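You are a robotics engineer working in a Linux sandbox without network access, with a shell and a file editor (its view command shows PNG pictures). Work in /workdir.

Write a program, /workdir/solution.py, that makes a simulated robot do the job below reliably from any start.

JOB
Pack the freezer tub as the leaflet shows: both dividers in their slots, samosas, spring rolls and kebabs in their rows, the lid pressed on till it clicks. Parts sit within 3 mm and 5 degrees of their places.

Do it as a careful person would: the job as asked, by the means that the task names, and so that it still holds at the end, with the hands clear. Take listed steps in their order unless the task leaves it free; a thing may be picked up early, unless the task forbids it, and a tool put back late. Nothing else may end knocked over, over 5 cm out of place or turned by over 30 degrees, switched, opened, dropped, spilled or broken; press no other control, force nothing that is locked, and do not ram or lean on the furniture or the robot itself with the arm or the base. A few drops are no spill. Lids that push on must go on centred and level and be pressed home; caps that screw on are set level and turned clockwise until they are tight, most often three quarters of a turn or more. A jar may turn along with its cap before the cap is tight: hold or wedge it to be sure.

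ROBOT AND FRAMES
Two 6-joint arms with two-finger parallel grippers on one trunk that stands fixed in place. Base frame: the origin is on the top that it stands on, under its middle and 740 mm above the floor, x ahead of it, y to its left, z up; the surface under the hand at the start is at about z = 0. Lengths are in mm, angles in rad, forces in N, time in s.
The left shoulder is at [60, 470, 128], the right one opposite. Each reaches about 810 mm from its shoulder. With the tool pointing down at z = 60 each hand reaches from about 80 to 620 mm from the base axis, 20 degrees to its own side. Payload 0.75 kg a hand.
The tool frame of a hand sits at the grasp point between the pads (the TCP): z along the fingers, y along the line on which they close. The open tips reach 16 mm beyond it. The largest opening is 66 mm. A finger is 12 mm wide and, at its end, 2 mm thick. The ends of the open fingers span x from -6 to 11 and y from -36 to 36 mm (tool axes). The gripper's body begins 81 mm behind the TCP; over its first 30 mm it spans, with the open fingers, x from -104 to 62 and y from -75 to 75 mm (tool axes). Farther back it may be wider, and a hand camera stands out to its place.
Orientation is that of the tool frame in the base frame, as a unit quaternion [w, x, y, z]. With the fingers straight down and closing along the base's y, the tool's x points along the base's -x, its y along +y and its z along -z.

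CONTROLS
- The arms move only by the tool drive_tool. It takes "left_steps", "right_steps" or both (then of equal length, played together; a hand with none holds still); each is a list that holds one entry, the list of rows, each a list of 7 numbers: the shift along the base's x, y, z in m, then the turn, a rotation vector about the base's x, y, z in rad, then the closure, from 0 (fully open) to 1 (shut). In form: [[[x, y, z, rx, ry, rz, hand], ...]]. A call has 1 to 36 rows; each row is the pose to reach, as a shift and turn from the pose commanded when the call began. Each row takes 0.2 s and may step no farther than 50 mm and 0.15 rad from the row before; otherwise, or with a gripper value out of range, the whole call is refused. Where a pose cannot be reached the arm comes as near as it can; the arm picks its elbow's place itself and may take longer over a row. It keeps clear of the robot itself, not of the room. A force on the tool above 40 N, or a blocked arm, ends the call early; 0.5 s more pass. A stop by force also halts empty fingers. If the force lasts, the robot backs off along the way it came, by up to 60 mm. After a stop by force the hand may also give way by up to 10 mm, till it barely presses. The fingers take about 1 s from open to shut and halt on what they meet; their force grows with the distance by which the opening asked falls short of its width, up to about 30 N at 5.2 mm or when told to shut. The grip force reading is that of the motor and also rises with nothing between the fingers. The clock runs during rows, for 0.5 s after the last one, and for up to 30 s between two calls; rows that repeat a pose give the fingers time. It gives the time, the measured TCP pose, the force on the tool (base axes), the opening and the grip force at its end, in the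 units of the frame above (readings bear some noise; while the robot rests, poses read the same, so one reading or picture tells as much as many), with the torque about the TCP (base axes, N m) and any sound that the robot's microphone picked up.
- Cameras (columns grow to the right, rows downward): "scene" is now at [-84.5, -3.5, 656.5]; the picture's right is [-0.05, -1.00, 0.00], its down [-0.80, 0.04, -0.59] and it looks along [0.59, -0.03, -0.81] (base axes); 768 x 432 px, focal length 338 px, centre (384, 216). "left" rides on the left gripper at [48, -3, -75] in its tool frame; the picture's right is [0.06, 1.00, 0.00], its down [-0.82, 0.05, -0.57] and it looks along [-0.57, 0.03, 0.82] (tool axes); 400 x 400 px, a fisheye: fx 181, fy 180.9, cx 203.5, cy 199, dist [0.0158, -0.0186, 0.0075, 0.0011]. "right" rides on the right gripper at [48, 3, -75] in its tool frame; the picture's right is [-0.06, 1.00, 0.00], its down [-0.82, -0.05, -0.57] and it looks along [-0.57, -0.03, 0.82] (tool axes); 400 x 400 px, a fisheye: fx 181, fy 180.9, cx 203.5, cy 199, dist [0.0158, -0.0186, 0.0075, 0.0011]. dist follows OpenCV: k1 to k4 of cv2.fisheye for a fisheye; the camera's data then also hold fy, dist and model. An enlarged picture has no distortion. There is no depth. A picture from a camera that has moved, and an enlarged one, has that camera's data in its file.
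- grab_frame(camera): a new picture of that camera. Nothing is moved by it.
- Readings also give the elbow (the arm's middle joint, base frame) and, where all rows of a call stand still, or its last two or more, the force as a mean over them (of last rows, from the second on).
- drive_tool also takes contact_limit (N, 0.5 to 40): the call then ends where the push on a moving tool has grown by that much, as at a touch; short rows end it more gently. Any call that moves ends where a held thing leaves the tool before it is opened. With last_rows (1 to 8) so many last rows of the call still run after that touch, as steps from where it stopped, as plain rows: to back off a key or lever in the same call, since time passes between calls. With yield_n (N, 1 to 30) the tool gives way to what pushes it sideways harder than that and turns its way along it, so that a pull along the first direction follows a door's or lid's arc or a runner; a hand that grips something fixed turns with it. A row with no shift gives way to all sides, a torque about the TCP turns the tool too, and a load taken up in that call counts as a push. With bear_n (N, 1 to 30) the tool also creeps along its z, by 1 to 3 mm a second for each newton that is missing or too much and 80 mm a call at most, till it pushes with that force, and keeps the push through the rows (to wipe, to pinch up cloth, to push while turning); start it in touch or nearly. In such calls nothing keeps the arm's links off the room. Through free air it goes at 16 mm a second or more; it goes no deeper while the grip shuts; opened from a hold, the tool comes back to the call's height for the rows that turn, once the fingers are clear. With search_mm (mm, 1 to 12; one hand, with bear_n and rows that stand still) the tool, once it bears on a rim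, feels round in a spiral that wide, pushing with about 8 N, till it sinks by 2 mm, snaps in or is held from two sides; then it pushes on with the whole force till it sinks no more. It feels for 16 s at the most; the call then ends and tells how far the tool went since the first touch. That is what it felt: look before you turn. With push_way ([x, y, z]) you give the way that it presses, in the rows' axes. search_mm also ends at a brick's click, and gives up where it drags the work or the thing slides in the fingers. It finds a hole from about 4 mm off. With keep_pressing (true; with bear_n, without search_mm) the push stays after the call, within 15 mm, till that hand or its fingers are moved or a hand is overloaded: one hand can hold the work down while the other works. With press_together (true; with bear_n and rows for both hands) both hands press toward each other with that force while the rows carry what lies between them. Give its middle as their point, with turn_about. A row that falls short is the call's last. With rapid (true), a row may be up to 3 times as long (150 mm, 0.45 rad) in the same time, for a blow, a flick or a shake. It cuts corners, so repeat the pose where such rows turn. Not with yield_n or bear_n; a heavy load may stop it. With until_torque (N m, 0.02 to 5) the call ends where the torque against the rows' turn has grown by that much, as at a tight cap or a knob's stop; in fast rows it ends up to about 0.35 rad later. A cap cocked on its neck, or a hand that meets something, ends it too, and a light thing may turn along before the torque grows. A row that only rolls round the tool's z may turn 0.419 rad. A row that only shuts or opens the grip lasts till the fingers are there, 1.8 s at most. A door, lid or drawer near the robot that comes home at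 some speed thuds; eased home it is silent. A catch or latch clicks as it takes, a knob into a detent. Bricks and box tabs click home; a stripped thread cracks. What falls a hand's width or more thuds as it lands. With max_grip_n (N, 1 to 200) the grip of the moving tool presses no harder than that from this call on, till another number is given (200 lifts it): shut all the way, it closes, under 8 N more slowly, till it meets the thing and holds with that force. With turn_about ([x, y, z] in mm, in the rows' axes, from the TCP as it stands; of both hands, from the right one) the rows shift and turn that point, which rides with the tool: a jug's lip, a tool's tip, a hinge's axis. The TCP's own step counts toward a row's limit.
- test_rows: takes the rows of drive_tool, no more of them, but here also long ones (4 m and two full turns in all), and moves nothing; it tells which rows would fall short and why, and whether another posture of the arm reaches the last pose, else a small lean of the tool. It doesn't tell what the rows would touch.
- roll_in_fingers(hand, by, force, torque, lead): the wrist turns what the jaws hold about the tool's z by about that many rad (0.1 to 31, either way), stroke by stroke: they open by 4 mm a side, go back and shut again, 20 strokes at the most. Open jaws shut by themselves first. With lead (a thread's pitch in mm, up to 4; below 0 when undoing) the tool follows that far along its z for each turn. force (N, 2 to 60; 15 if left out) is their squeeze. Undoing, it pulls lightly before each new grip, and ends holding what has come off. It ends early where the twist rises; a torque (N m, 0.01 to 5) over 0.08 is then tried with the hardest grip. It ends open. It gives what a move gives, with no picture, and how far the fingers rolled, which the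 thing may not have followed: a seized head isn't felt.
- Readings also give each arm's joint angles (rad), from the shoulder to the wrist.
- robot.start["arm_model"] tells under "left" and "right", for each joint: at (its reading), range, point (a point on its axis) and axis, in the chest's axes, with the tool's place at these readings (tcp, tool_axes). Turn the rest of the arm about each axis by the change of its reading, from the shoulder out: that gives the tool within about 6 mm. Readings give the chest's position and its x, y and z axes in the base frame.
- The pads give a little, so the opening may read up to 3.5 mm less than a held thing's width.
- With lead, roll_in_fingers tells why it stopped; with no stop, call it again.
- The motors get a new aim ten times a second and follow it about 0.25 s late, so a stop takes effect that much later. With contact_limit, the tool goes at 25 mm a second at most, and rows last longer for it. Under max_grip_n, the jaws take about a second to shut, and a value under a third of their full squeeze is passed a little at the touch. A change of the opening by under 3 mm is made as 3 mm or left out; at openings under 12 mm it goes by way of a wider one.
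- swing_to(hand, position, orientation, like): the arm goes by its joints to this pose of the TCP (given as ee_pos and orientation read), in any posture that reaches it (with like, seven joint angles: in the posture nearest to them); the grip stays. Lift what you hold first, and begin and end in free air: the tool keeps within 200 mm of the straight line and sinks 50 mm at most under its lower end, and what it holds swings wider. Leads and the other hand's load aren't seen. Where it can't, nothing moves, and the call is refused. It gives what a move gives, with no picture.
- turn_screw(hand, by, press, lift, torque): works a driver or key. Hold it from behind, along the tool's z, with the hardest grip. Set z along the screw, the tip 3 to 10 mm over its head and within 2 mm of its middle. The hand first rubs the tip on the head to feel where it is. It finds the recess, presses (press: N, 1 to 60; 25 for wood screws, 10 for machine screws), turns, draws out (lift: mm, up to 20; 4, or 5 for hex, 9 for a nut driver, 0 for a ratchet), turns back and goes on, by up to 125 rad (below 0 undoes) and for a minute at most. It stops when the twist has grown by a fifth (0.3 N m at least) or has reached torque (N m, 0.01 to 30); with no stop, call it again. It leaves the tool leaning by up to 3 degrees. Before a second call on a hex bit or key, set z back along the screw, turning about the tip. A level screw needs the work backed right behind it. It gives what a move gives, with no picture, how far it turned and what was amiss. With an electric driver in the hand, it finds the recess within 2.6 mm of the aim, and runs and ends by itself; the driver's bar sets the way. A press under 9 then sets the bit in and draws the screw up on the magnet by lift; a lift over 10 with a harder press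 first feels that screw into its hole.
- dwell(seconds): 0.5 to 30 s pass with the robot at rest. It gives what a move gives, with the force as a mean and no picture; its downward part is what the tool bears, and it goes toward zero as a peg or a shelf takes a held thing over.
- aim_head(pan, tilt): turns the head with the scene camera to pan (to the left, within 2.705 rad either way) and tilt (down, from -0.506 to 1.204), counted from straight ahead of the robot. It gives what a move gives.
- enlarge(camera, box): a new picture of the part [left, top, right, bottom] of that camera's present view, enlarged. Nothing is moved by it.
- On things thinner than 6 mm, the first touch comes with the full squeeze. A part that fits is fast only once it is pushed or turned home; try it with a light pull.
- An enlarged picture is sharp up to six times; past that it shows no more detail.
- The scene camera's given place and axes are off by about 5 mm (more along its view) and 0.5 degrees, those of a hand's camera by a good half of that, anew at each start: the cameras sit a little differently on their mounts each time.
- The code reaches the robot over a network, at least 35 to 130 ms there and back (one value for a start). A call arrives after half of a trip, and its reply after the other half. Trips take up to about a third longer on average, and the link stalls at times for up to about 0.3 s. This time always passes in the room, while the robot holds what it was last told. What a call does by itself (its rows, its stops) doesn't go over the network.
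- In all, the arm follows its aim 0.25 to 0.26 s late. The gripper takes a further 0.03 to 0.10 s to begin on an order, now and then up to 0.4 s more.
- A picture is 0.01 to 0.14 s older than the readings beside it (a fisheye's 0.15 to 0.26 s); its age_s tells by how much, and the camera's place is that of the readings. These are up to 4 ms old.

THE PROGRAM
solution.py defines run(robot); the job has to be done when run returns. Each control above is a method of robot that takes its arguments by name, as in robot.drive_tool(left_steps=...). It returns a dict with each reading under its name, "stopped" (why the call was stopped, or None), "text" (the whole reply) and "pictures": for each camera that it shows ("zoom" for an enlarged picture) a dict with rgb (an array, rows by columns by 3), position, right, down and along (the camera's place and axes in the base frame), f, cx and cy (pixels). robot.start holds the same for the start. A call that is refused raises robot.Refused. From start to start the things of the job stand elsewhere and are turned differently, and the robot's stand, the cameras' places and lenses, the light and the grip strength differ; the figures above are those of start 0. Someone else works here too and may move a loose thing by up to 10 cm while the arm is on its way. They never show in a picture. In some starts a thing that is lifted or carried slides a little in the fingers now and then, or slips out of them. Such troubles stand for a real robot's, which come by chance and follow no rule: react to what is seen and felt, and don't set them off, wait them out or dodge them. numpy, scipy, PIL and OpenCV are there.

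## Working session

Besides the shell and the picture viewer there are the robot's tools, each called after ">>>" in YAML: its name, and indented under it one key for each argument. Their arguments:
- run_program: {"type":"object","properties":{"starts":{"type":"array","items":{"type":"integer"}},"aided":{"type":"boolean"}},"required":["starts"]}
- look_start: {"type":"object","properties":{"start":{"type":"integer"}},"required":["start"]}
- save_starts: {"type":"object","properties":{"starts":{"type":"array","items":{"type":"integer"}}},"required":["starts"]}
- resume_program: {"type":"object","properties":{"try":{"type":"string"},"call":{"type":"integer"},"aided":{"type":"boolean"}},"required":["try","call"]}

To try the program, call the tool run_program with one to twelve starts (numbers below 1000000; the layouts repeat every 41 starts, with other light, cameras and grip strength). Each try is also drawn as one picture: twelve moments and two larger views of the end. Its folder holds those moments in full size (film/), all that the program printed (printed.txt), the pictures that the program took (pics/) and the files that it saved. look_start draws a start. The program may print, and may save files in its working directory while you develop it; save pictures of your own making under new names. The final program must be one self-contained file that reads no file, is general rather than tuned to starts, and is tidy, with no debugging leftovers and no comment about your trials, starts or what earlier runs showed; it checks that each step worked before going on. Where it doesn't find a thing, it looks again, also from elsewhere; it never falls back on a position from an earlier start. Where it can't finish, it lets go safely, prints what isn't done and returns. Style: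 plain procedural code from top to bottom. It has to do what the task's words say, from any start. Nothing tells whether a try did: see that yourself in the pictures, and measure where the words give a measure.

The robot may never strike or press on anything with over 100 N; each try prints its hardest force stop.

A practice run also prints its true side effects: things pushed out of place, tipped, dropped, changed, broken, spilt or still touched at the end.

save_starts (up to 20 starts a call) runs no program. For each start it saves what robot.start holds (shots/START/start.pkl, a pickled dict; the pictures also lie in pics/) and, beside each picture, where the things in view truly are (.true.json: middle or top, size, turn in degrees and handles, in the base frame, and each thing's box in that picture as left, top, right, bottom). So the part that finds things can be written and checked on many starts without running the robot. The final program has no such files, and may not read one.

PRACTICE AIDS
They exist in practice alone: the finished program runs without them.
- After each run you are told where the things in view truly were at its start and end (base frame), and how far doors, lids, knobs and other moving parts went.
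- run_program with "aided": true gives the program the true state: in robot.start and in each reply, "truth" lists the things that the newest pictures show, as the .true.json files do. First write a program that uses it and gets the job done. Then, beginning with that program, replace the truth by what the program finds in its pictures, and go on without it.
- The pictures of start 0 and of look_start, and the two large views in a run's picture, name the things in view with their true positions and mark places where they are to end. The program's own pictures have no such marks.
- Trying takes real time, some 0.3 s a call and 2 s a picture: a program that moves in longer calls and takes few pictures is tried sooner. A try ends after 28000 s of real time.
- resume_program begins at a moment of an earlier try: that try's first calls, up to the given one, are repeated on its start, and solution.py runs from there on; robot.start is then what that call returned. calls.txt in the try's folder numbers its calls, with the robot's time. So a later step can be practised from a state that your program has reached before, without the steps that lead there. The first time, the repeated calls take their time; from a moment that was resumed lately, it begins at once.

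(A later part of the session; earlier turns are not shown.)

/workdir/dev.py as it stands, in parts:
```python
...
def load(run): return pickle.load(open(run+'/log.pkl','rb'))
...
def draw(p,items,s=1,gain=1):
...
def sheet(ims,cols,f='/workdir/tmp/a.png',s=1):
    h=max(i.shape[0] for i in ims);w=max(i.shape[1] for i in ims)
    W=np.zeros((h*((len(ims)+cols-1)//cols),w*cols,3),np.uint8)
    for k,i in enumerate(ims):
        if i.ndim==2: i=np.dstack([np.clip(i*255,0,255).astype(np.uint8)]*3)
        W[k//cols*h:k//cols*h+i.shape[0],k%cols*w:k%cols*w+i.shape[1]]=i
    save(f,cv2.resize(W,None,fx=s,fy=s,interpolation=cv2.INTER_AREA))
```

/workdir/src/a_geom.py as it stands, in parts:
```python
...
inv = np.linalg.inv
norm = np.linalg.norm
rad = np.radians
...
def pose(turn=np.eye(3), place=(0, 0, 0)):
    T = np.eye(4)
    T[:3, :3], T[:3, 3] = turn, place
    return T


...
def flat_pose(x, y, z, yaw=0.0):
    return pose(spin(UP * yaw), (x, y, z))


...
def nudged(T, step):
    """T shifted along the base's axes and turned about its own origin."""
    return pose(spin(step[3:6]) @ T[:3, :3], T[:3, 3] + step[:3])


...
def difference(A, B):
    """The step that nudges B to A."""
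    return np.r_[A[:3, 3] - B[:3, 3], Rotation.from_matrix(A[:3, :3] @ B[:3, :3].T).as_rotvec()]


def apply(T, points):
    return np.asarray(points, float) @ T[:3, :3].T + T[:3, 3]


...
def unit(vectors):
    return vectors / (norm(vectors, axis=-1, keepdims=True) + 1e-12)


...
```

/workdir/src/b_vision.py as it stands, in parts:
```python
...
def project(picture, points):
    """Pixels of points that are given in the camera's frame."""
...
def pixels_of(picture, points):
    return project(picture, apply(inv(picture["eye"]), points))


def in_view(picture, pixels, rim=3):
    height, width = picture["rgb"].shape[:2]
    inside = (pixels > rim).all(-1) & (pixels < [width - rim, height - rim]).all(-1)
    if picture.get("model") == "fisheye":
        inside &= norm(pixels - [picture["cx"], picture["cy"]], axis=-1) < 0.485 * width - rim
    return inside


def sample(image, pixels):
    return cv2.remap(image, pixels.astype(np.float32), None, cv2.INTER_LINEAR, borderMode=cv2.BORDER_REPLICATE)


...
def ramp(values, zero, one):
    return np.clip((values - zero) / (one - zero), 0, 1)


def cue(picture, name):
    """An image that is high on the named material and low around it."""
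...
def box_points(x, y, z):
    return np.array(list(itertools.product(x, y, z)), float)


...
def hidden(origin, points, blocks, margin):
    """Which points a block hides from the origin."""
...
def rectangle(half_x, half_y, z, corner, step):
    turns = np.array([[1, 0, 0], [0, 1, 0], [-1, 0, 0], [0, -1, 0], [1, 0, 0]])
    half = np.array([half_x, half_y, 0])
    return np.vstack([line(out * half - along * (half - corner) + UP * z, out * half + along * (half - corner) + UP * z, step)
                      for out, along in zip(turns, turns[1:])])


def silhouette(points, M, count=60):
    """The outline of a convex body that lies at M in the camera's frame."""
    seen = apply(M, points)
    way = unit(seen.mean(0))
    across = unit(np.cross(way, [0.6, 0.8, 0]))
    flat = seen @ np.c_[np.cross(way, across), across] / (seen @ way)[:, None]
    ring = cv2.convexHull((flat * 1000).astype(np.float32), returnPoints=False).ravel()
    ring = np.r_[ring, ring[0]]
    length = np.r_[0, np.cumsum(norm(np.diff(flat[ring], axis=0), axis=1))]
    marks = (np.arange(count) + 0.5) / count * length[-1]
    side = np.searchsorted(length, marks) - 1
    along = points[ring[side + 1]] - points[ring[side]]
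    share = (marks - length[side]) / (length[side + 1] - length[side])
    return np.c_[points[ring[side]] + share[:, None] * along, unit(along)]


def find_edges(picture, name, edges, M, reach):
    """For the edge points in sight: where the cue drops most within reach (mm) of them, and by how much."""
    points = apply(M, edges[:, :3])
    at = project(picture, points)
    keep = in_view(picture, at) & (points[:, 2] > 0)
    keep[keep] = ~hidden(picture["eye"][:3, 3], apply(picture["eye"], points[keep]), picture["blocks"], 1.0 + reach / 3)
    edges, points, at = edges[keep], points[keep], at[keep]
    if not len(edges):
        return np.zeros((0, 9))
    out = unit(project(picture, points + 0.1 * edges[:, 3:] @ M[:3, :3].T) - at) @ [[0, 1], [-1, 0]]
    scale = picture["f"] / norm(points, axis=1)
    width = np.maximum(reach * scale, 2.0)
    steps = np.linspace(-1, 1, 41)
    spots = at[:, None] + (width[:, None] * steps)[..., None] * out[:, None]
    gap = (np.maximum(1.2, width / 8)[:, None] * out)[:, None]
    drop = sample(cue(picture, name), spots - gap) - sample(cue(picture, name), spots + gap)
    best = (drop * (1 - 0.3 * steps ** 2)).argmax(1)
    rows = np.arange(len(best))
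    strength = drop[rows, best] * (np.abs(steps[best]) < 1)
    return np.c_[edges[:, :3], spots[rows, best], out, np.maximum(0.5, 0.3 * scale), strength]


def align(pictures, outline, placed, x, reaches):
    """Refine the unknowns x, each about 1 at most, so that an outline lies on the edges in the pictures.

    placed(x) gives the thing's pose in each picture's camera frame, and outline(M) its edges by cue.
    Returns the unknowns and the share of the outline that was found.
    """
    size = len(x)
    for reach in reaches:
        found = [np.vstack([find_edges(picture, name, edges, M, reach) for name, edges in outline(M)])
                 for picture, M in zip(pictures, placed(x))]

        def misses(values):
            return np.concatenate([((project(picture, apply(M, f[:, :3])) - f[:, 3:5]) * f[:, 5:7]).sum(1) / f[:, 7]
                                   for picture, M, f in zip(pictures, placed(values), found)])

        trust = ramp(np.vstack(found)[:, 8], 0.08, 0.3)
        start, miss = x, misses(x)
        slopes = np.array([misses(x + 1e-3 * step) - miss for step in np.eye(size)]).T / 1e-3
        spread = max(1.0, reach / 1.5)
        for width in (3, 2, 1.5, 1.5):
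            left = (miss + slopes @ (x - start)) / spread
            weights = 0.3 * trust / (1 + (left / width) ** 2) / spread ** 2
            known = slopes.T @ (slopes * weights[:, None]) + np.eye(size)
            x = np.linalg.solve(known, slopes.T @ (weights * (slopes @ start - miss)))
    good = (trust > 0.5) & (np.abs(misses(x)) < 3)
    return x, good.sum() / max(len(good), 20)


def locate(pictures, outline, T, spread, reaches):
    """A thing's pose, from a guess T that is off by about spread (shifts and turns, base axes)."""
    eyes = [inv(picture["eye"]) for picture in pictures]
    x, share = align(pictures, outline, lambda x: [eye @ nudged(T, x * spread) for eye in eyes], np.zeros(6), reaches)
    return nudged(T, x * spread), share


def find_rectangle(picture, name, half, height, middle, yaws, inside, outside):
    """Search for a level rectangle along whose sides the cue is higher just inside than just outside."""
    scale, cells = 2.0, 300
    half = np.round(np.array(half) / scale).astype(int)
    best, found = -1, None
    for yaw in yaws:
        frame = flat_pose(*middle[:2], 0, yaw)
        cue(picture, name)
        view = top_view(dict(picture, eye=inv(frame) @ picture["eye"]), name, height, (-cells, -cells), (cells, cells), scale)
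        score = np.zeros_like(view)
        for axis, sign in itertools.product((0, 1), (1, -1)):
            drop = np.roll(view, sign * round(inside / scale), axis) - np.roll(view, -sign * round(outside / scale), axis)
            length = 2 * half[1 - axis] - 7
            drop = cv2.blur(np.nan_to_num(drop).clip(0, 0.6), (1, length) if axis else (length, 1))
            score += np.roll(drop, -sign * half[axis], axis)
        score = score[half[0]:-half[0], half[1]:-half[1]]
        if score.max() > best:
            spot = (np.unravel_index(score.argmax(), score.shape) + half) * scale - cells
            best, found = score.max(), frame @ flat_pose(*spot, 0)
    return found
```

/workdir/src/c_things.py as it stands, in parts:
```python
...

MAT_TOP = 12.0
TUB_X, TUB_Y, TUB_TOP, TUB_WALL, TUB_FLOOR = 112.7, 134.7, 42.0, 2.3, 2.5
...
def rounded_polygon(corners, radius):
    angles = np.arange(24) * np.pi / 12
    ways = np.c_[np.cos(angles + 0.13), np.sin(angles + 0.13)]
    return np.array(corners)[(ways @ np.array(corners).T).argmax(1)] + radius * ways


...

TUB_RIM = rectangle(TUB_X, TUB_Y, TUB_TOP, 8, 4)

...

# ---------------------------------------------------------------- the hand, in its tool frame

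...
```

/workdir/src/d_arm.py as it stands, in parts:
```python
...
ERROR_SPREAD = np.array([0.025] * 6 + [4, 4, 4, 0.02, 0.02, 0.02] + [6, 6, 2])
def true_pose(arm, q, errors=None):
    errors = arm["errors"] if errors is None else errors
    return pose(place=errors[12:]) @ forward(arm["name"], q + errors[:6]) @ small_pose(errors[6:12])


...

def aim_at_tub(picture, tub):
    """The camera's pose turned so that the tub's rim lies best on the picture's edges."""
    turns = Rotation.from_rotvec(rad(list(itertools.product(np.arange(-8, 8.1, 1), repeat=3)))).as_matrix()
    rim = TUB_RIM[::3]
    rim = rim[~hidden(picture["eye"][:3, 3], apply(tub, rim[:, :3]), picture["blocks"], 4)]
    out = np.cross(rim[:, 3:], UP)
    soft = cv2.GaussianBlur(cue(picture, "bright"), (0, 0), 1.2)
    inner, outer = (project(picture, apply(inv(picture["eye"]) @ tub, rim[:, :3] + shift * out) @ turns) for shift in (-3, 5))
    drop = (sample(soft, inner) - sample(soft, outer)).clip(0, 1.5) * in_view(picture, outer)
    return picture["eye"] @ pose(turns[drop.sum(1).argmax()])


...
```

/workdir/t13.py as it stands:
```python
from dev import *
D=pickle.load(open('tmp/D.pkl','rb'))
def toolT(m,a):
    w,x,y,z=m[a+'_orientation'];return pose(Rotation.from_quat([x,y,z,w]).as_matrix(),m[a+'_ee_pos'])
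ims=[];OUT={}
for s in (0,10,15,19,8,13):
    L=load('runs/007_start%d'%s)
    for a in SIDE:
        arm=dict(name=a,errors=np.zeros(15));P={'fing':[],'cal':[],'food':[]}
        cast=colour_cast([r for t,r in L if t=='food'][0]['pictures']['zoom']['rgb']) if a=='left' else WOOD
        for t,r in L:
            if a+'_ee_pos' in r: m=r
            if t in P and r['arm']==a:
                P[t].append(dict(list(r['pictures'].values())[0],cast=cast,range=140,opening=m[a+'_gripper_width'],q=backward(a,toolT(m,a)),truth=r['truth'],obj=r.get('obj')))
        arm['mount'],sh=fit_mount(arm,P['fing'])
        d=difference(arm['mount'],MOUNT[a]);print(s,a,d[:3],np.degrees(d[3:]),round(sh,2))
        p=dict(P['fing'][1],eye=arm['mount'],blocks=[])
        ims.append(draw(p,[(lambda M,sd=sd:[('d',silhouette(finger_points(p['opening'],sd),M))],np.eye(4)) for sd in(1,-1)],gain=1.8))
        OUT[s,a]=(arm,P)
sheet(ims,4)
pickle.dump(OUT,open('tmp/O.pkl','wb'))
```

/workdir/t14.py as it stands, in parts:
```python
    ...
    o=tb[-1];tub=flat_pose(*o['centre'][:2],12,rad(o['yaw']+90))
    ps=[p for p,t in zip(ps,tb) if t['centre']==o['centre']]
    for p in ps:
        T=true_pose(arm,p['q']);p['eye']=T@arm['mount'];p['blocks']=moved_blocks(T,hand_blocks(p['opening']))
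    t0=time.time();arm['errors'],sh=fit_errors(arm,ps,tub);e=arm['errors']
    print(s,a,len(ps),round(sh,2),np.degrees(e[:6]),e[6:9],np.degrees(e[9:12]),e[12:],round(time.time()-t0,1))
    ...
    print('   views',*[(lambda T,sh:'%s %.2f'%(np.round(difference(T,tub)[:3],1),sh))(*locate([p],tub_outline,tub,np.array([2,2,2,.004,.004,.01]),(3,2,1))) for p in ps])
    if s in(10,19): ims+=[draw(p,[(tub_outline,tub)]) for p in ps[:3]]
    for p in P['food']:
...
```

View /workdir/tmp/a.png

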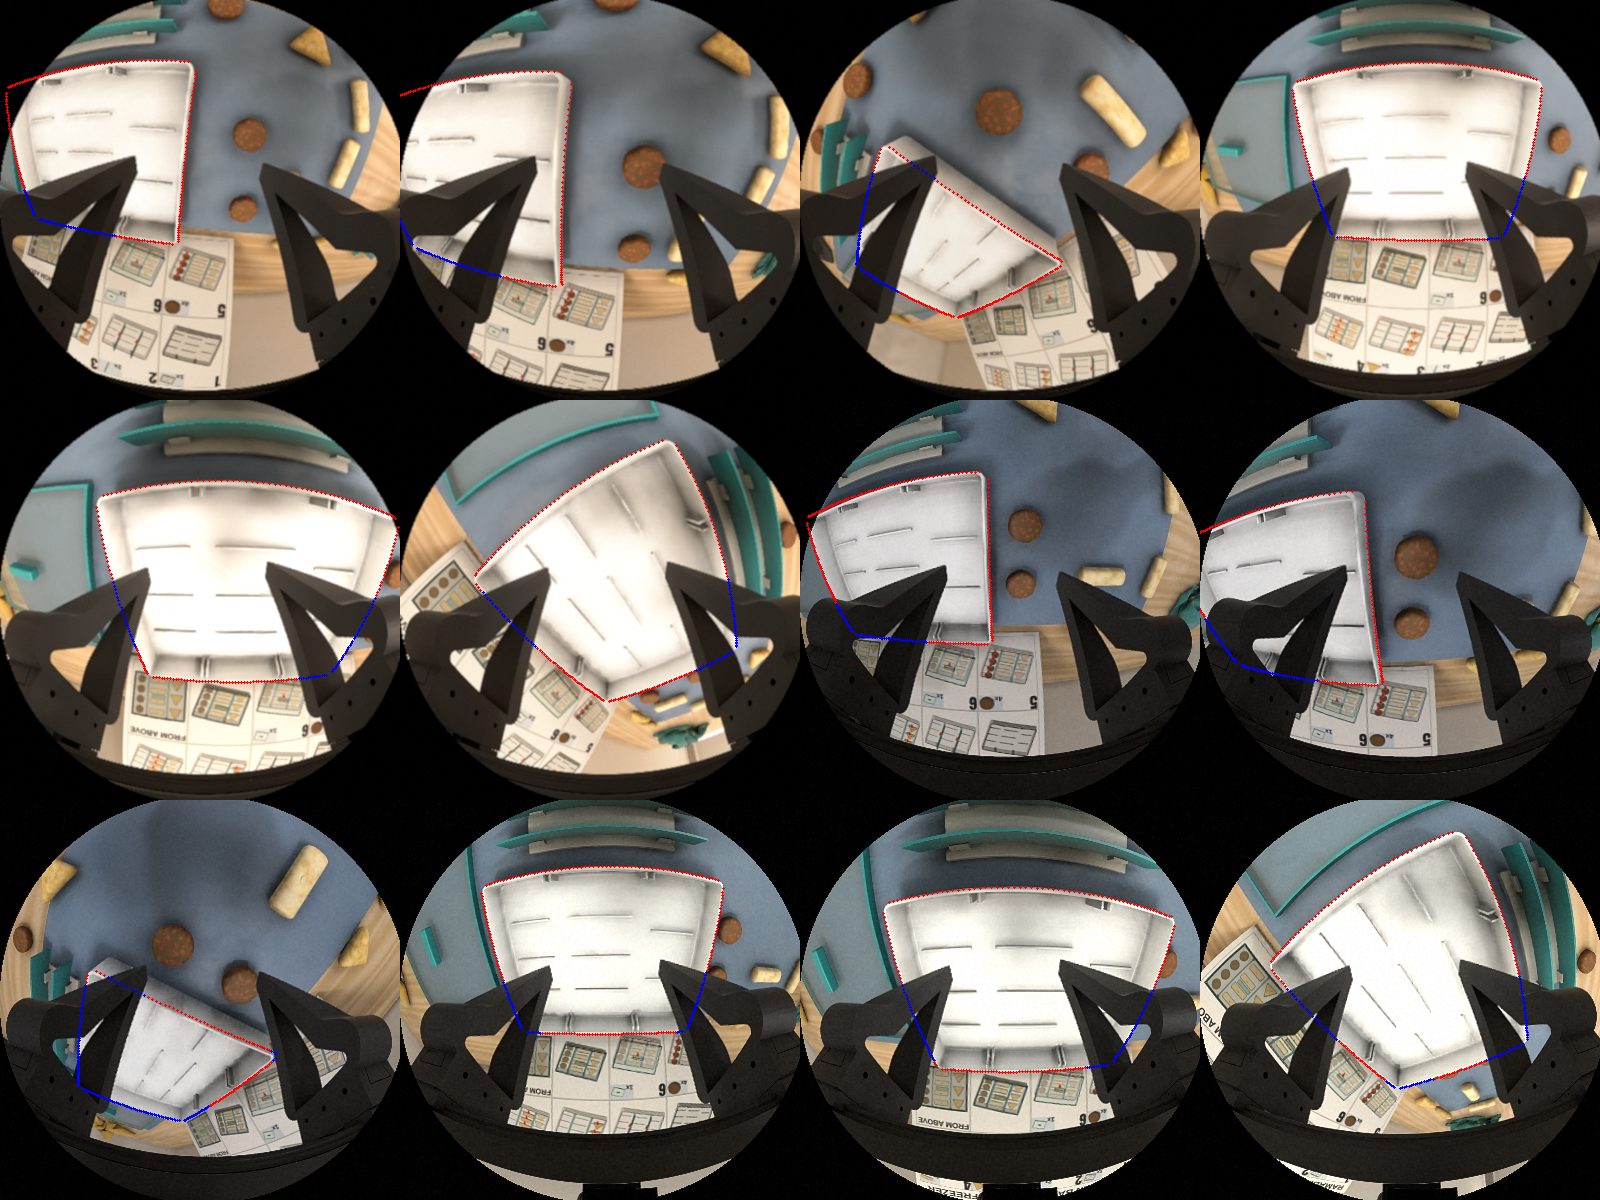

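```bash
cd /workdir && cat > t15.py <<'E'
from dev import *
D=pickle.load(open('tmp/D.pkl','rb'));ims=[]
def resid(p,name,e,T,reach):
    M=inv(p['eye'])@T;f=find_edges(p,name,e,M,reach)
    if not len(f): return np.zeros((0,4))
    f=f[f[:,8]>0.3]
    r=-((project(p,apply(M,f[:,:3]))-f[:,3:5])*f[:,5:7]).sum(1)*norm(apply(M,f[:,:3]),axis=1)/p['f']
    return np.c_[f[:,:3],r]
for s,(p,T,T0,tiles) in D.items():
    if s==19: continue
    fix=T0@inv(T)
    p['eye']=fix@p['eye']
    for t in tiles: t['eye']=fix@t['eye']
    y0={0:-8,8:-108,10:-145,13:-58,15:-8}[s]+8
    print(s,T0[:3,3])
    print('  foot',np.median(resid(p,'bright',rectangle(TUB_X,TUB_Y,0,20,4)[lambda x:0] if 0 else (lambda e:e[e[:,0]<-112])(rectangle(TUB_X,TUB_Y,0,20,4)),T0,3)[:,3]))
    R=np.vstack([resid(t,'mat',silhouette(box_points((180,515),(y0-425,y0+425),(0,12)),inv(t['eye']),400),np.eye(4),8) for t in tiles])
    for nm,m,c in(('near',R[:,0]<180.1,1),('far',R[:,0]>514.9,1),('left',R[:,1]>y0+424.9,0),('right',R[:,1]<y0-424.9,0)):
        q=R[m]
        if len(q)>5:
            k=np.abs(q[:,3]-np.median(q[:,3]))<2.5;q=q[k]
            print('  ',nm,len(q),np.median(q[:,2]),np.round(np.polyfit((q[:,c]-(y0 if c else 347))/400,q[:,3],1),2),q[:,3].std().round(2))
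sheet([D[0][3][2]['rgb'],cue(D[0][3][2],'mat'),D[0][3][0]['rgb'],cue(D[0][3][0],'mat')],2)
E
python t15.py
```

```text
0 [402.  -8.  12.]
  foot -1.499999999984118
   near 197 0.0 [-0.23 -2.16] 0.41
   far 64 12.0 [0.13 2.42] 0.17
   left 46 12.0 [0.31 2.56] 0.43
   right 60 12.0 [2.34 4.06] 0.73
8 [ 401. -109.   12.]
  foot -1.4999999999841223
   near 78 0.0 [-6.2  -1.27] 1.34
   far 51 12.0 [5.18 1.7 ] 0.92
   left 54 12.0 [-6.65  2.66] 1.33
   right 46 12.0 [6.95 2.48] 1.35
10 [ 402. -108.   12.]
  foot -1.3499999999857462
   near 186 0.0 [ 0.49 -2.55] 0.4
   far 92 12.0 [-0.16  2.28] 0.22
   right 4 12.0 [-3.72 -1.65] 1.81
13 [402. -58.  12.]
  foot -1.4999999999842037
   near 183 0.0 [-0.05 -4.23] 0.46
   far 87 12.0 [0.01 1.21] 0.21
   left 47 12.0 [0.59 1.48] 0.29
   right 58 12.0 [0.76 1.07] 0.32
15 [402.  -8.  12.]
  foot -1.4999999999841735
   near 188 0.0 [-0.16 -2.2 ] 0.33
   far 89 12.0 [0.04 2.27] 0.32
   left 56 12.0 [0.21 2.71] 0.34
   right 60 12.0 [0.75 2.35] 0.28
```

View /workdir/tmp/a.png

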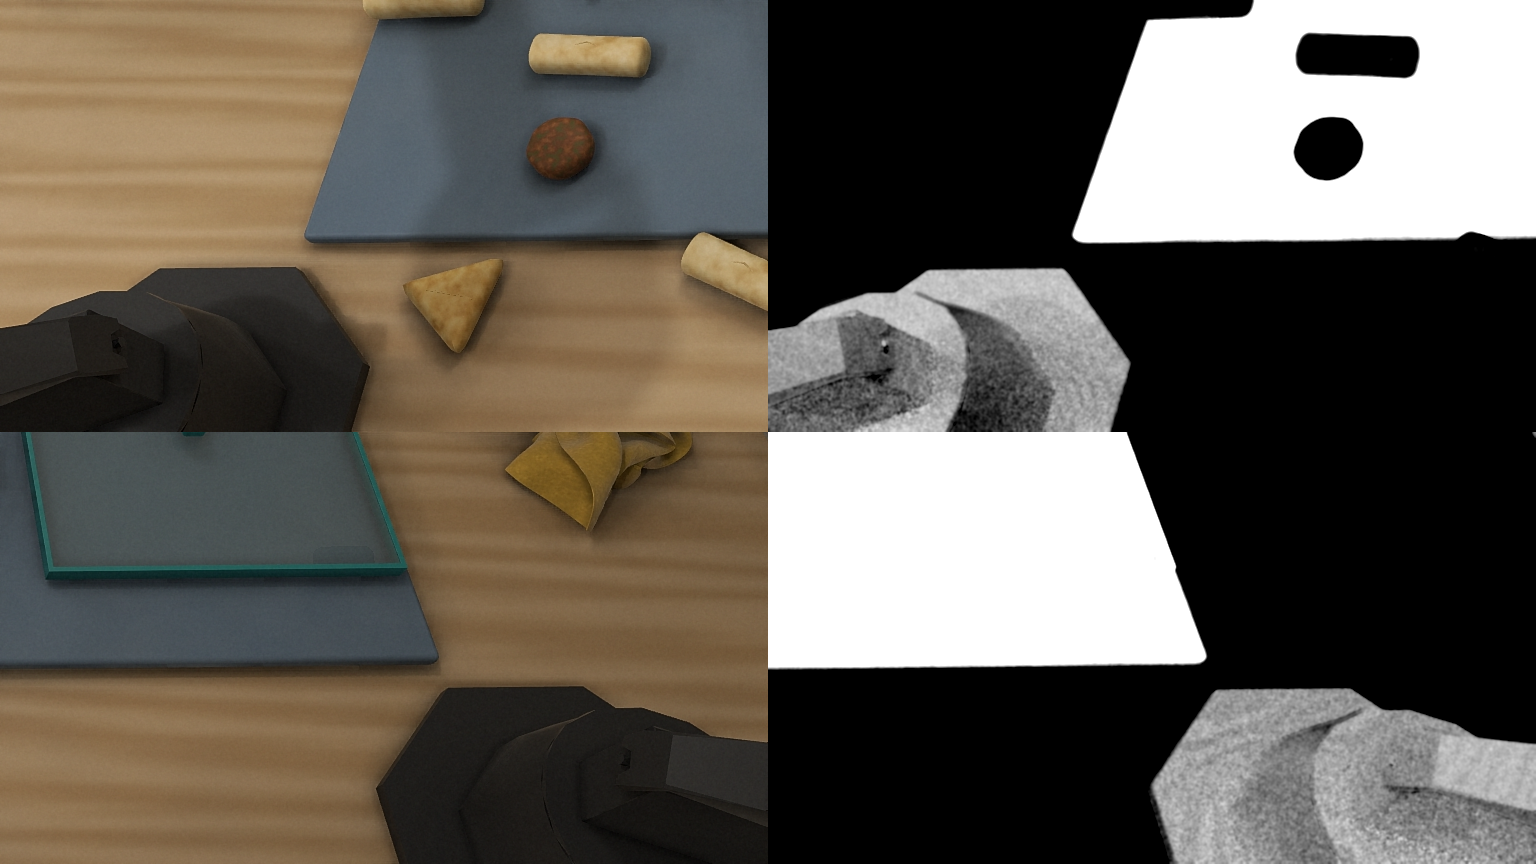

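```bash
cd /workdir && python - <<'E'
s=open('/workdir/src/b_vision.py').read()
a=s.index('def align');b=s.index('def find_rectangle')
s=s[:a]+'''def align(views, placed, x, reaches):
    """Refine the unknowns x, each about 1 at most, so that outlines lie on the edges in pictures.

    A view is a picture and an outline; placed(x) gives each outline's pose in its camera's frame.
    Returns the unknowns and the share of the outlines that was found.
    """
    for reach in reaches:
        found = [np.vstack([find_edges(picture, name, edges, M, reach) for name, edges in outline(M)])
                 for (picture, outline), M in zip(views, placed(x))]

        def misses(values):
            return np.concatenate([((project(picture, apply(M, f[:, :3])) - f[:, 3:5]) * f[:, 5:7]).sum(1) / f[:, 7]
                                   for (picture, _), M, f in zip(views, placed(values), found)])

        trust = ramp(np.vstack(found)[:, 8], 0.08, 0.3)
        start, miss = x, misses(x)
        slopes = np.array([misses(x + 1e-3 * step) - miss for step in np.eye(len(x))]).T / 1e-3
        spread = max(1.0, reach / 1.5)
        for width in (3, 2, 1.5, 1.5):
            left = (miss + slopes @ (x - start)) / spread
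            weights = 0.3 * trust / (1 + (left / width) ** 2) / spread ** 2
            x = np.linalg.solve(slopes.T @ (slopes * weights[:, None]) + np.eye(len(x)),
                                slopes.T @ (weights * (slopes @ start - miss)))
    good = (trust > 0.5) & (np.abs(misses(x)) < 3)
    return x, good.sum() / max(len(good), 20)


def locate(pictures, outline, T, spread, reaches):
    """A thing's pose, from a guess T that is off by about spread (shifts and turns, base axes)."""
    eyes = [inv(picture["eye"]) for picture in pictures]
    x, share = align([(picture, outline) for picture in pictures],
                     lambda x: [eye @ nudged(T, x * spread) for eye in eyes], np.zeros(6), reaches)
    return nudged(T, x * spread), share


'''+s[b:]
a=s.index('def silhouette');b=s.index('def find_edges')
s=s[:a]+'''def silhouette(points, M, count=60):
    """Points and directions along the outline of a convex body that lies at M in the camera's frame."""
    seen = apply(M, points)
    way = unit(unit(seen).mean(0))
    if (seen @ way).min() < 1:
        way = -M[:3, 2]
    across = unit(np.cross(way, [0.6, 0.8, 0]))
    flat = seen @ np.c_[np.cross(way, across), across] / np.maximum(seen @ way, 1)[:, None]
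    ring = cv2.convexHull((flat * 1000).astype(np.float32), returnPoints=False).ravel()
    ring = np.r_[ring, ring[0]]
    length = np.r_[0, np.cumsum(norm(np.diff(flat[ring], axis=0), axis=1))]
    marks = (np.arange(count) + 0.5) / count * length[-1]
    side = np.searchsorted(length, marks) - 1
    along = points[ring[side + 1]] - points[ring[side]]
    share = (marks - length[side]) / (length[side + 1] - length[side])
    return np.c_[points[ring[side]] + share[:, None] * along, unit(along)]


'''+s[b:]
open('/workdir/src/b_vision.py','w').write(s)

s=open('/workdir/src/c_things.py').read()
a=s.index('TUB_RIM =');b=s.index('# ---------------------------------------------------------------- the hand')
s=s[:a]+'''def slab(half_x, half_y, radius, layers):
    """A box with round corners, built of layers that are each given by their height and inset."""
    corners = list(itertools.product((radius - half_x, half_x - radius), (radius - half_y, half_y - radius)))
    return np.vstack([np.c_[rounded_polygon(corners, radius - inset), np.full(24, z)] for z, inset in layers])


MAT = slab(MAT_X, MAT_Y, 5, [(0, 4), (1.2, 1.4), (4, 0), (8, 0), (10.8, 1.2), (12, 4)])
TUB = slab(TUB_X, TUB_Y, 7, [(0, 4), (1.2, 1.2), (4, 0), (TUB_TOP, 0)])
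TUB_RIM = rectangle(TUB_X, TUB_Y, TUB_TOP, 8, 4)


def mat_outline(M):
    return [("mat", silhouette(MAT, M, 240))]


def tub_outline(M):
    return [("bright", silhouette(TUB, M, 240))]


def rim_outline(M):
    return [("bright", TUB_RIM)]


'''+s[b:]
s=s.replace("MAT_TOP = 12.0","MAT_X, MAT_Y, MAT_TOP = 170.0, 430.0, 12.0")
open('/workdir/src/c_things.py','w').write(s)

s=open('/workdir/src/d_arm.py').read()
s=s.replace("align(pictures, outline, lambda x","align([(picture, outline) for picture in pictures], lambda x")
a=s.index('def aim_at_tub')
s=s[:a]+'''def aimed(picture, marks):
    """The camera's pose, turned so that the landmarks' outlines lie best on the picture's edges."""
    turns = Rotation.from_rotvec(rad(list(itertools.product(np.arange(-8, 8.1, 1), repeat=3)))).as_matrix()
    score = np.zeros(len(turns))
    for outline, T in marks:
        M = inv(picture["eye"]) @ T
        (name, edges), = outline(M)
        edges = edges[~hidden(picture["eye"][:3, 3], apply(T, edges[:, :3]), picture["blocks"], 4)][::3]
        rays = unit(apply(M, edges[:, :3]))
        out = unit(np.cross(rays, edges[:, 3:] @ M[:3, :3].T))
        soft = cv2.GaussianBlur(cue(picture, name), (0, 0), 1.5)
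        inner, outer = (project(picture, (rays + shift * out) @ turns) for shift in (-0.02, 0.02))
        score += ((sample(soft, inner) - sample(soft, outer)).clip(0, 0.8) * in_view(picture, outer)).sum(1)
    return picture["eye"] @ pose(turns[score.argmax()])


def fit_errors(arm, pictures, marks):
    """The arm's errors, from pictures of landmarks taken at known joint angles, and the share of them found."""
    def eyes(x):
        return [true_pose(arm, picture["q"], x * ERROR_SPREAD) @ arm["mount"] for picture in pictures]

    def misses(x):
        return np.concatenate([x] + [difference(eye, seen) * [0.3, 0.3, 0.3, 100, 100, 100] for eye, seen in zip(eyes(x), sighted)])

    sighted, spread = [], np.array([8, 8, 8, 0.02, 0.02, 0.02])
    for picture in pictures:
        eye = aimed(picture, marks)
        x, _ = align([(picture, outline) for outline, _ in marks],
                     lambda x: [inv(nudged(eye, x * spread)) @ T for _, T in marks], np.zeros(6), (10, 8, 6, 4, 3))
        sighted.append(nudged(eye, x * spread))
    x = least_squares(misses, np.zeros(len(ERROR_SPREAD)), loss="soft_l1", max_nfev=30).x
    x, share = align([(picture, outline) for picture in pictures for outline, _ in marks],
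                     lambda x: [inv(eye) @ T for eye in eyes(x) for _, T in marks], x, (6, 4, 3, 2, 1.5))
    return x * ERROR_SPREAD, share
'''
open('/workdir/src/d_arm.py','w').write(s)
s=open('/workdir/t14.py').read()
s=s.replace("t0=time.time();arm['errors'],sh=fit_errors(arm,ps,tub)","mat=flat_pose(350,{0:0,8:-100,10:-100,13:-50,15:0,19:-137}[s],0);t0=time.time();arm['errors'],sh=fit_errors(arm,ps,[(tub_outline,tub),(mat_outline,mat)])").replace("[(tub_outline,tub)]) for p in ps[:3]","[(tub_outline,tub),(mat_outline,mat)]) for p in ps[:3]").replace("s in(10,19)","s in(13,19)")
s=s.replace("    ps=[p for p,t","    print(o['centre'],o['yaw'])\n    ps=[p for p,t")
open('/workdir/t14.py','w').write(s)
E
python t13.py >/dev/null; python t14.py
```

```text
[402.0, -8.0, 33.0] -90.0
0 left 6 0.82 [ 0.17  0.06 -0.36 -0.33 -1.22 -1.55] [-0.81  0.17  0.96] [-0.03  0.08 -0.99] [-6.11 -0.36  0.23] 1.0
   views [-0.  -0.1  0.2] 0.99 [ 0.1 -0.  -0.2] 0.97 [-0.1  0.  -0.3] 0.93 [-0.1 -0.3  0.2] 0.95 [ 0.2 -0.2  0. ] 0.99 [-0.3  0.1 -0.2] 1.00
    samosa [146.0, 318.0, 11.0] [-0.36 -0.13  1.  ] 0.92
    spring roll [153.0, 148.0, 12.0] [ 0.82 -0.46  0.53] 0.98
    kebab [155.0, 63.0, 9.0] [-0.57 -0.39  4.57] 0.95
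    samosa [397.0, 280.0, 23.0] [-0.66 -0.6   1.78] 0.92
    kebab [237.0, 274.0, 21.0] [-0.   -0.16  2.14] 1.0
[402.0, -8.0, 33.0] -90.0
0 right 6 0.81 [-0.46  0.04  0.02  1.47  0.88 -0.24] [-1.46  0.66 -0.86] [ 0.08  0.35 -0.15] [ 3.26 -2.35 -0.04] 0.9
   views [-0.2 -0.2 -0.1] 0.98 [ 0.1 -0.1  0.1] 0.96 [ 0.  -0.   0.2] 0.98 [-0.1  0.6  0.2] 0.90 [ 0.7  0.2 -0.4] 1.00 [-0.2 -0.1 -0.2] 1.00
[402.0, -108.0, 33.0] -90.0
10 left 6 0.89 [ 1.7  -0.14 -0.58 -3.14  1.67 -1.96] [-0.66  0.21  1.79] [-0.2  -0.1  -1.25] [-1.18 -1.95 -0.49] 1.0
   views [-0.1 -0.1  0.7] 1.00 [ 0.1  0.  -0. ] 1.00 [0.4 0.3 0.1] 0.99 [-0.   0.2 -0.4] 1.00 [ 0.4 -0.1  0. ] 1.00 [0.2 0.2 0.3] 0.99
    kebab [136.0, -78.0, 9.0] [ 0.05 -1.66  1.28] 1.0
    samosa [223.0, 153.0, 23.0] [ 0.14 -1.78 -1.91] 0.97
    kebab [201.0, 49.0, 21.0] [ 0.15 -2.82  0.44] 0.97
[402.0, -108.0, 33.0] -90.0
10 right 6 0.85 [ 0.21  0.66 -0.59 -1.56  2.34 -0.41] [ 0.08  0.37 -1.66] [-0.05 -0.16 -0.26] [ 5.19  2.64 -0.47] 1.1
   views [0.2 0.1 0.9] 1.00 [-0.1  0.3  0.3] 0.99 [-0.   0.1  0.6] 0.96 [-0.2  0.1 -0.2] 1.00 [ 0.2  0.2 -0.2] 0.96 [ 0.3 -0.1 -0.3] 0.98
[402.0, -8.0, 33.0] -90.0
15 left 6 0.83 [-1.2   0.41 -0.08  4.8   0.47  0.49] [-0.71 -0.11  0.91] [-0.54 -0.12  0.31] [-0.51 -5.79  1.35] 1.0
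   views [ 0.1 -0.3  0.8] 0.99 [ 0.1 -0.2  0. ] 0.96 [ 0.1 -0.1  0.1] 0.99 [ 0.1 -0.9  0.1] 0.98 [-0.5  0.2 -0.1] 1.00 [-0.1 -0.  -0.4] 1.00
    spring roll [302.0, 470.0, 12.0] [-1.38 -0.57 -1.98] 1.0
    samosa [123.0, 46.0, 11.0] [ 1.87 -1.97 -1.04] 0.98
    kebab [281.0, 330.0, 21.0] [-0.97 -1.02  0.69] 1.0
[402.0, -8.0, 33.0] -90.0
15 right 6 0.82 [ 1.2   0.08  0.39 -4.02 -0.15  0.44] [-0.31  0.55 -1.2 ] [0.12 0.24 0.28] [ 2.15  2.55 -1.09] 1.0
   views [0.1 0.2 1.2] 0.96 [0.1 0.4 0.1] 0.97 [-0.1 -0.1  0.2] 0.97 [-0.1  0.5 -0.2] 0.99 [ 0.3 -0.1 -0.6] 1.00 [-0.3  0.  -0.2] 0.99
[402.0, -108.0, 33.0] -90.0
19 left 6 0.84 [ 0.78  0.05 -0.23 -0.24  1.33  2.42] [-0.68  0.38  1.17] [ 0.1  -0.1   1.55] [-1.08 -3.78  0.4 ] 1.0
   views [ 0.5 -0.4  0.4] 0.99 [0.1 0.2 0.4] 1.00 [-0.1  0.1  0.2] 1.00 [ 0.1  0.2 -0.4] 1.00 [-0.5  0.   0.2] 1.00 [-0.3 -0.3 -0.6] 0.94
    spring roll [118.0, 137.0, 12.0] [-0.64 -4.54  0.39] 0.97
    kebab [128.0, -19.0, 9.0] [-0.06 -3.8   3.61] 0.95
    kebab [131.0, 278.0, 9.0] [-3.59 -4.27  4.94] 0.95
    kebab [352.0, 72.0, 21.0] [ 0.21 -0.51  1.18] 0.97
[402.0, -108.0, 33.0] -90.0
19 right 6 0.83 [ 0.85  1.04 -1.74 -1.78 -0.8  -0.81] [-0.91  0.95  0.33] [-0.16  0.05 -0.52] [-7.84 -3.01 -0.51] 0.9
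   views [ 0.1  0.4 -0. ] 0.98 [-0.   0.1 -0.3] 0.99 [ 0.1 -0.   0.1] 1.00 [-0.1  0.1 -0.3] 0.99 [0.1 0.2 0.1] 1.00 [-0.  -0.1 -0.4] 1.00
[413.0, -81.0, 33.0] -90.0
8 left 5 0.74 [-0.45  0.33 -0.47  2.1   0.01  2.61] [-0.49 -0.29 -0.58] [-0.19 -0.01  1.67] [-1.55 -3.91 -1.04] 0.8
   views [-3.7  0.  -0.2] 0.43 [0.6 0.4 0.1] 1.00 [-0.   0.2 -0.2] 0.99 [ 0. -0. -0.] 1.00 [-0. -0. -0.] 0.99
    samosa [565.0, 222.0, 10.0] [ 6.82  0.4  -3.84] 0.12
    spring roll [113.0, 57.0, 12.0] [ 1.99 -1.93  0.46] 1.0
    kebab [155.0, 208.0, 9.0] [ 0.32 -2.    5.3 ] 0.98
    samosa [233.0, 200.0, 23.0] [-0.38 -1.43  1.99] 0.88
    kebab [195.0, 92.0, 21.0] [ 0.47 -1.98  2.44] 0.97
[413.0, -81.0, 33.0] -90.0
8 right 6 0.83 [-0.31 -0.2  -0.16 -1.06 -0.28 -1.22] [-1.66  0.57  2.38] [ 0.05  0.41 -0.78] [-6.34  3.33 -0.62] 1.0
   views [-0.1  0.   0.5] 1.00 [-0.2 -0.1  0.3] 0.98 [ 0.3 -0.1  0.2] 1.00 [ 0.2 -0.   0.2] 1.00 [ 0.1  0.2 -0.3] 1.00 [-0.4  0.1 -0.3] 1.00
[392.0, -87.0, 33.0] -90.0
13 left 5 0.7 [-0.85  0.29 -0.17  2.88  0.98 -0.03] [-0.83  0.08  0.25] [-0.2   0.12 -0.02] [ 3.5  -3.08  0.26] 0.8
   views [-1.8 -0.1  0.4] 0.02 [ 0.4 -0.  -0.2] 0.96 [-0.1 -0.1  0. ] 1.00 [ 0.3 -0.  -0.3] 1.00 [-0.9  0.2  0.2] 0.95
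    samosa [131.0, 80.0, 11.0] [ 1.4  -1.27 -1.18] 0.95
    kebab [116.0, 286.0, 9.0] [-0.13 -0.41  5.71] 0.98
    samosa [353.0, 223.0, 23.0] [ 0.09  0.09 -0.39] 0.9
    kebab [425.0, 120.0, 21.0] [ 0.4  -0.39  1.37] 0.97
[392.0, -87.0, 33.0] -90.0
13 right 6 0.82 [-1.47  0.19 -0.22  2.47 -0.91  2.46] [-0.54  0.18  1.27] [-0.08  0.21  1.58] [-8.15  1.03  1.96] 1.0
   views [-0.   0.2  0.4] 0.98 [0.  0.5 0.1] 0.99 [ 0.2  0.  -0.1] 0.99 [-0.  -0.  -0.1] 0.98 [0.4 0.1 0.2] 0.97 [ 0.  -0.1 -0.3] 0.99
```

```bash
cd /workdir && cat > t16.py <<'E'
from dev import *
D=pickle.load(open('tmp/D.pkl','rb'));OUT=pickle.load(open('tmp/O2.pkl','rb'))
FN={'samosa':(samosa_points,'pastry',[32.5,2,2.5,.5]),'spring roll':(roll_points,'pastry',[39,13.5,5,2.3,.08,.9]),'kebab':(kebab_points,'meat',[20.5,2.5,.35])}
V={k:[] for k in FN}
def T_of(o):
    T0=flat_pose(*o['centre'],rad(o['yaw']+(90 if o['name']=='samosa' else 0)))
    return T0@flat_pose(-7.2,0,0) if o['name']=='samosa' else T0
for s,(p,T,T0,tiles) in D.items():
    mat=flat_pose(350,{0:0,8:-100,10:-100,13:-50,15:0,19:-100}[s],0)
    sp=np.array([8,8,8,.01,.01,.01]);e0=tiles[0]['eye']
    x,sh=align([(t,mat_outline) for t in tiles]+[(p,rim_outline)],lambda x:[inv(nudged(e0,x*sp))@mat]*6+[inv(nudged(e0,x*sp))@T0],np.zeros(6),(20,14,10,6,4,2,1.5))
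    print(s,(x*sp)[:3],np.degrees((x*sp)[3:]),sh)
    tr=load('runs/007_start%d'%s)[0][1]['truth']
    for t in tiles:
        t['eye']=nudged(e0,x*sp)
        for o in tr:
            if o['name'] in FN and o['tilt']==0 and o['centre'][0]<520 and in_view(t,pixels_of(t,o['centre']),60): V[o['name']].append([t,T_of(o),np.array([2,2,.2,.002,.002,.05]),T_of(o)])
    for p in OUT[s,'left'][1]['food']:
        o=p['obj']
        if o['tilt']==0 and o['centre'][0]<520: V[o['name']].append([p,T_of(o),np.array([4,4,1,.004,.004,.05]),T_of(o)])
ims=[]
for k,(fn,c,par) in FN.items():
    par=np.array(par,float)
    for it in range(8):
        pts=fn(*par);F=[]
        for v in V[k]:
            v[1],sh=locate([v[0]],lambda M:[(c,silhouette(pts,M))],v[3],v[2],(8,5,3,2,1));M=inv(v[0]['eye'])@v[1]
            f=find_edges(v[0],c,silhouette(pts,M),M,1.5);f=f[f[:,8]>.3]
            if sh>.7: F.append((v,f))
        def res(x):
            pts=fn(*x[:len(par)]);out=[]
            for i,(v,f) in enumerate(F):
                d=x[len(par)+3*i:][:3];M=inv(v[0]['eye'])@nudged(v[1],np.r_[d[:2],d[2]*v[2][2],0,0,0])
                out.append(((project(v[0],apply(M,pts))@f[:,5:7].T).max(0)-(f[:,3:5]*f[:,5:7]).sum(1))*norm(M[:3,3])/v[0]['f'])
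                out.append([(v[1][2,3]-v[3][2,3])/v[2][2]+d[2]])
            return np.concatenate(out)
        r=least_squares(res,np.r_[par,np.zeros(3*len(F))],loss='soft_l1',f_scale=.3,max_nfev=4,diff_step=None);par=r.x[:len(par)]
    print(k,len(F),np.round(par,2),np.median(np.abs(r.fun)),np.ptp(fn(*par),axis=0),fn(*par).max(0))
    for nm,sel in(('scene',lambda v:v[2][2]<.5),('hand',lambda v:v[2][2]>.5)):
        d=np.array([difference(v[1],v[3]) for v,f in F if sel(v)]);print('  ',nm,len(d),d[:,:3].mean(0),d[:,:3].std(0),np.degrees(d[:,5].mean()),np.degrees(d[:,5].std()))
    for v,f in F[:2]+[x for x in F if x[0][2][2]>.5][:3]:
        im=draw(v[0],[(lambda M:[(c,silhouette(pts,M))],v[1])],s=3 if v[2][2]<.5 else 2);q=(pixels_of(v[0],v[1][:3,3])*(3 if v[2][2]<.5 else 2)).astype(int)
        ims.append(im[max(0,q[1]-190):q[1]+190,max(0,q[0]-190):q[0]+190])
sheet(ims,5)
E
python t16.py
```

```text
0 [ 1.47 -3.43  1.79] [ 0.35 -0.   -0.33] 0.8667953667953668
8 [-3.93 -6.51  4.95] [-0.24  0.3   0.28] 0.7186897880539499
10 [-4.73 -2.99  5.3 ] [ 0.02  0.31 -0.35] 0.9229287090558767
13 [-4.94 -6.35  1.92] [ 0.05 -0.38  0.3 ] 0.7543520309477756
15 [-4.74  5.16  2.71] [ 0.08 -0.27  0.37] 0.9050387596899225
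19 [-0.78 -3.37 -3.98] [-0.48  0.76  0.07] 0.9034749034749034
samosa 19 [29.21  3.84  1.64  0.32] 0.18118309815225558 [51.43 58.21 21.  ] [33.02 29.11 10.5 ]
   scene 12 [-0.61 -0.23 -0.01] [1.18 0.67 0.02] -0.034460401702427916 0.6257144601352619
   hand 7 [ 0.49 -0.99  0.46] [0.63 0.8  0.85] 0.009210651143640999 0.4475705533455701
spring roll 20 [38.98 13.6   5.57  2.22  0.09  0.84] 0.17419739875822352 [77.87 27.12 23.  ] [38.94 13.56 11.5 ]
   scene 17 [-0.36 -0.19 -0.  ] [0.91 0.87 0.02] -0.05196149413021845 0.5087950933140138
   hand 3 [ 0.68 -2.28  0.58] [1.07 1.68 0.06] 0.005826855349252144 0.06883081491501686
kebab 33 [20.62  3.13  0.58] 0.22505267852043603 [40.89 40.89 18.  ] [20.44 20.44  9.  ]
   scene 21 [-0.15 -0.28 -0.  ] [0.71 0.85 0.02] -0.18523730856522658 0.5999057352240126
   hand 12 [ 0.43 -1.65  0.46] [0.97 1.43 1.17] 0.5199961794876143 0.7131703929723855
```

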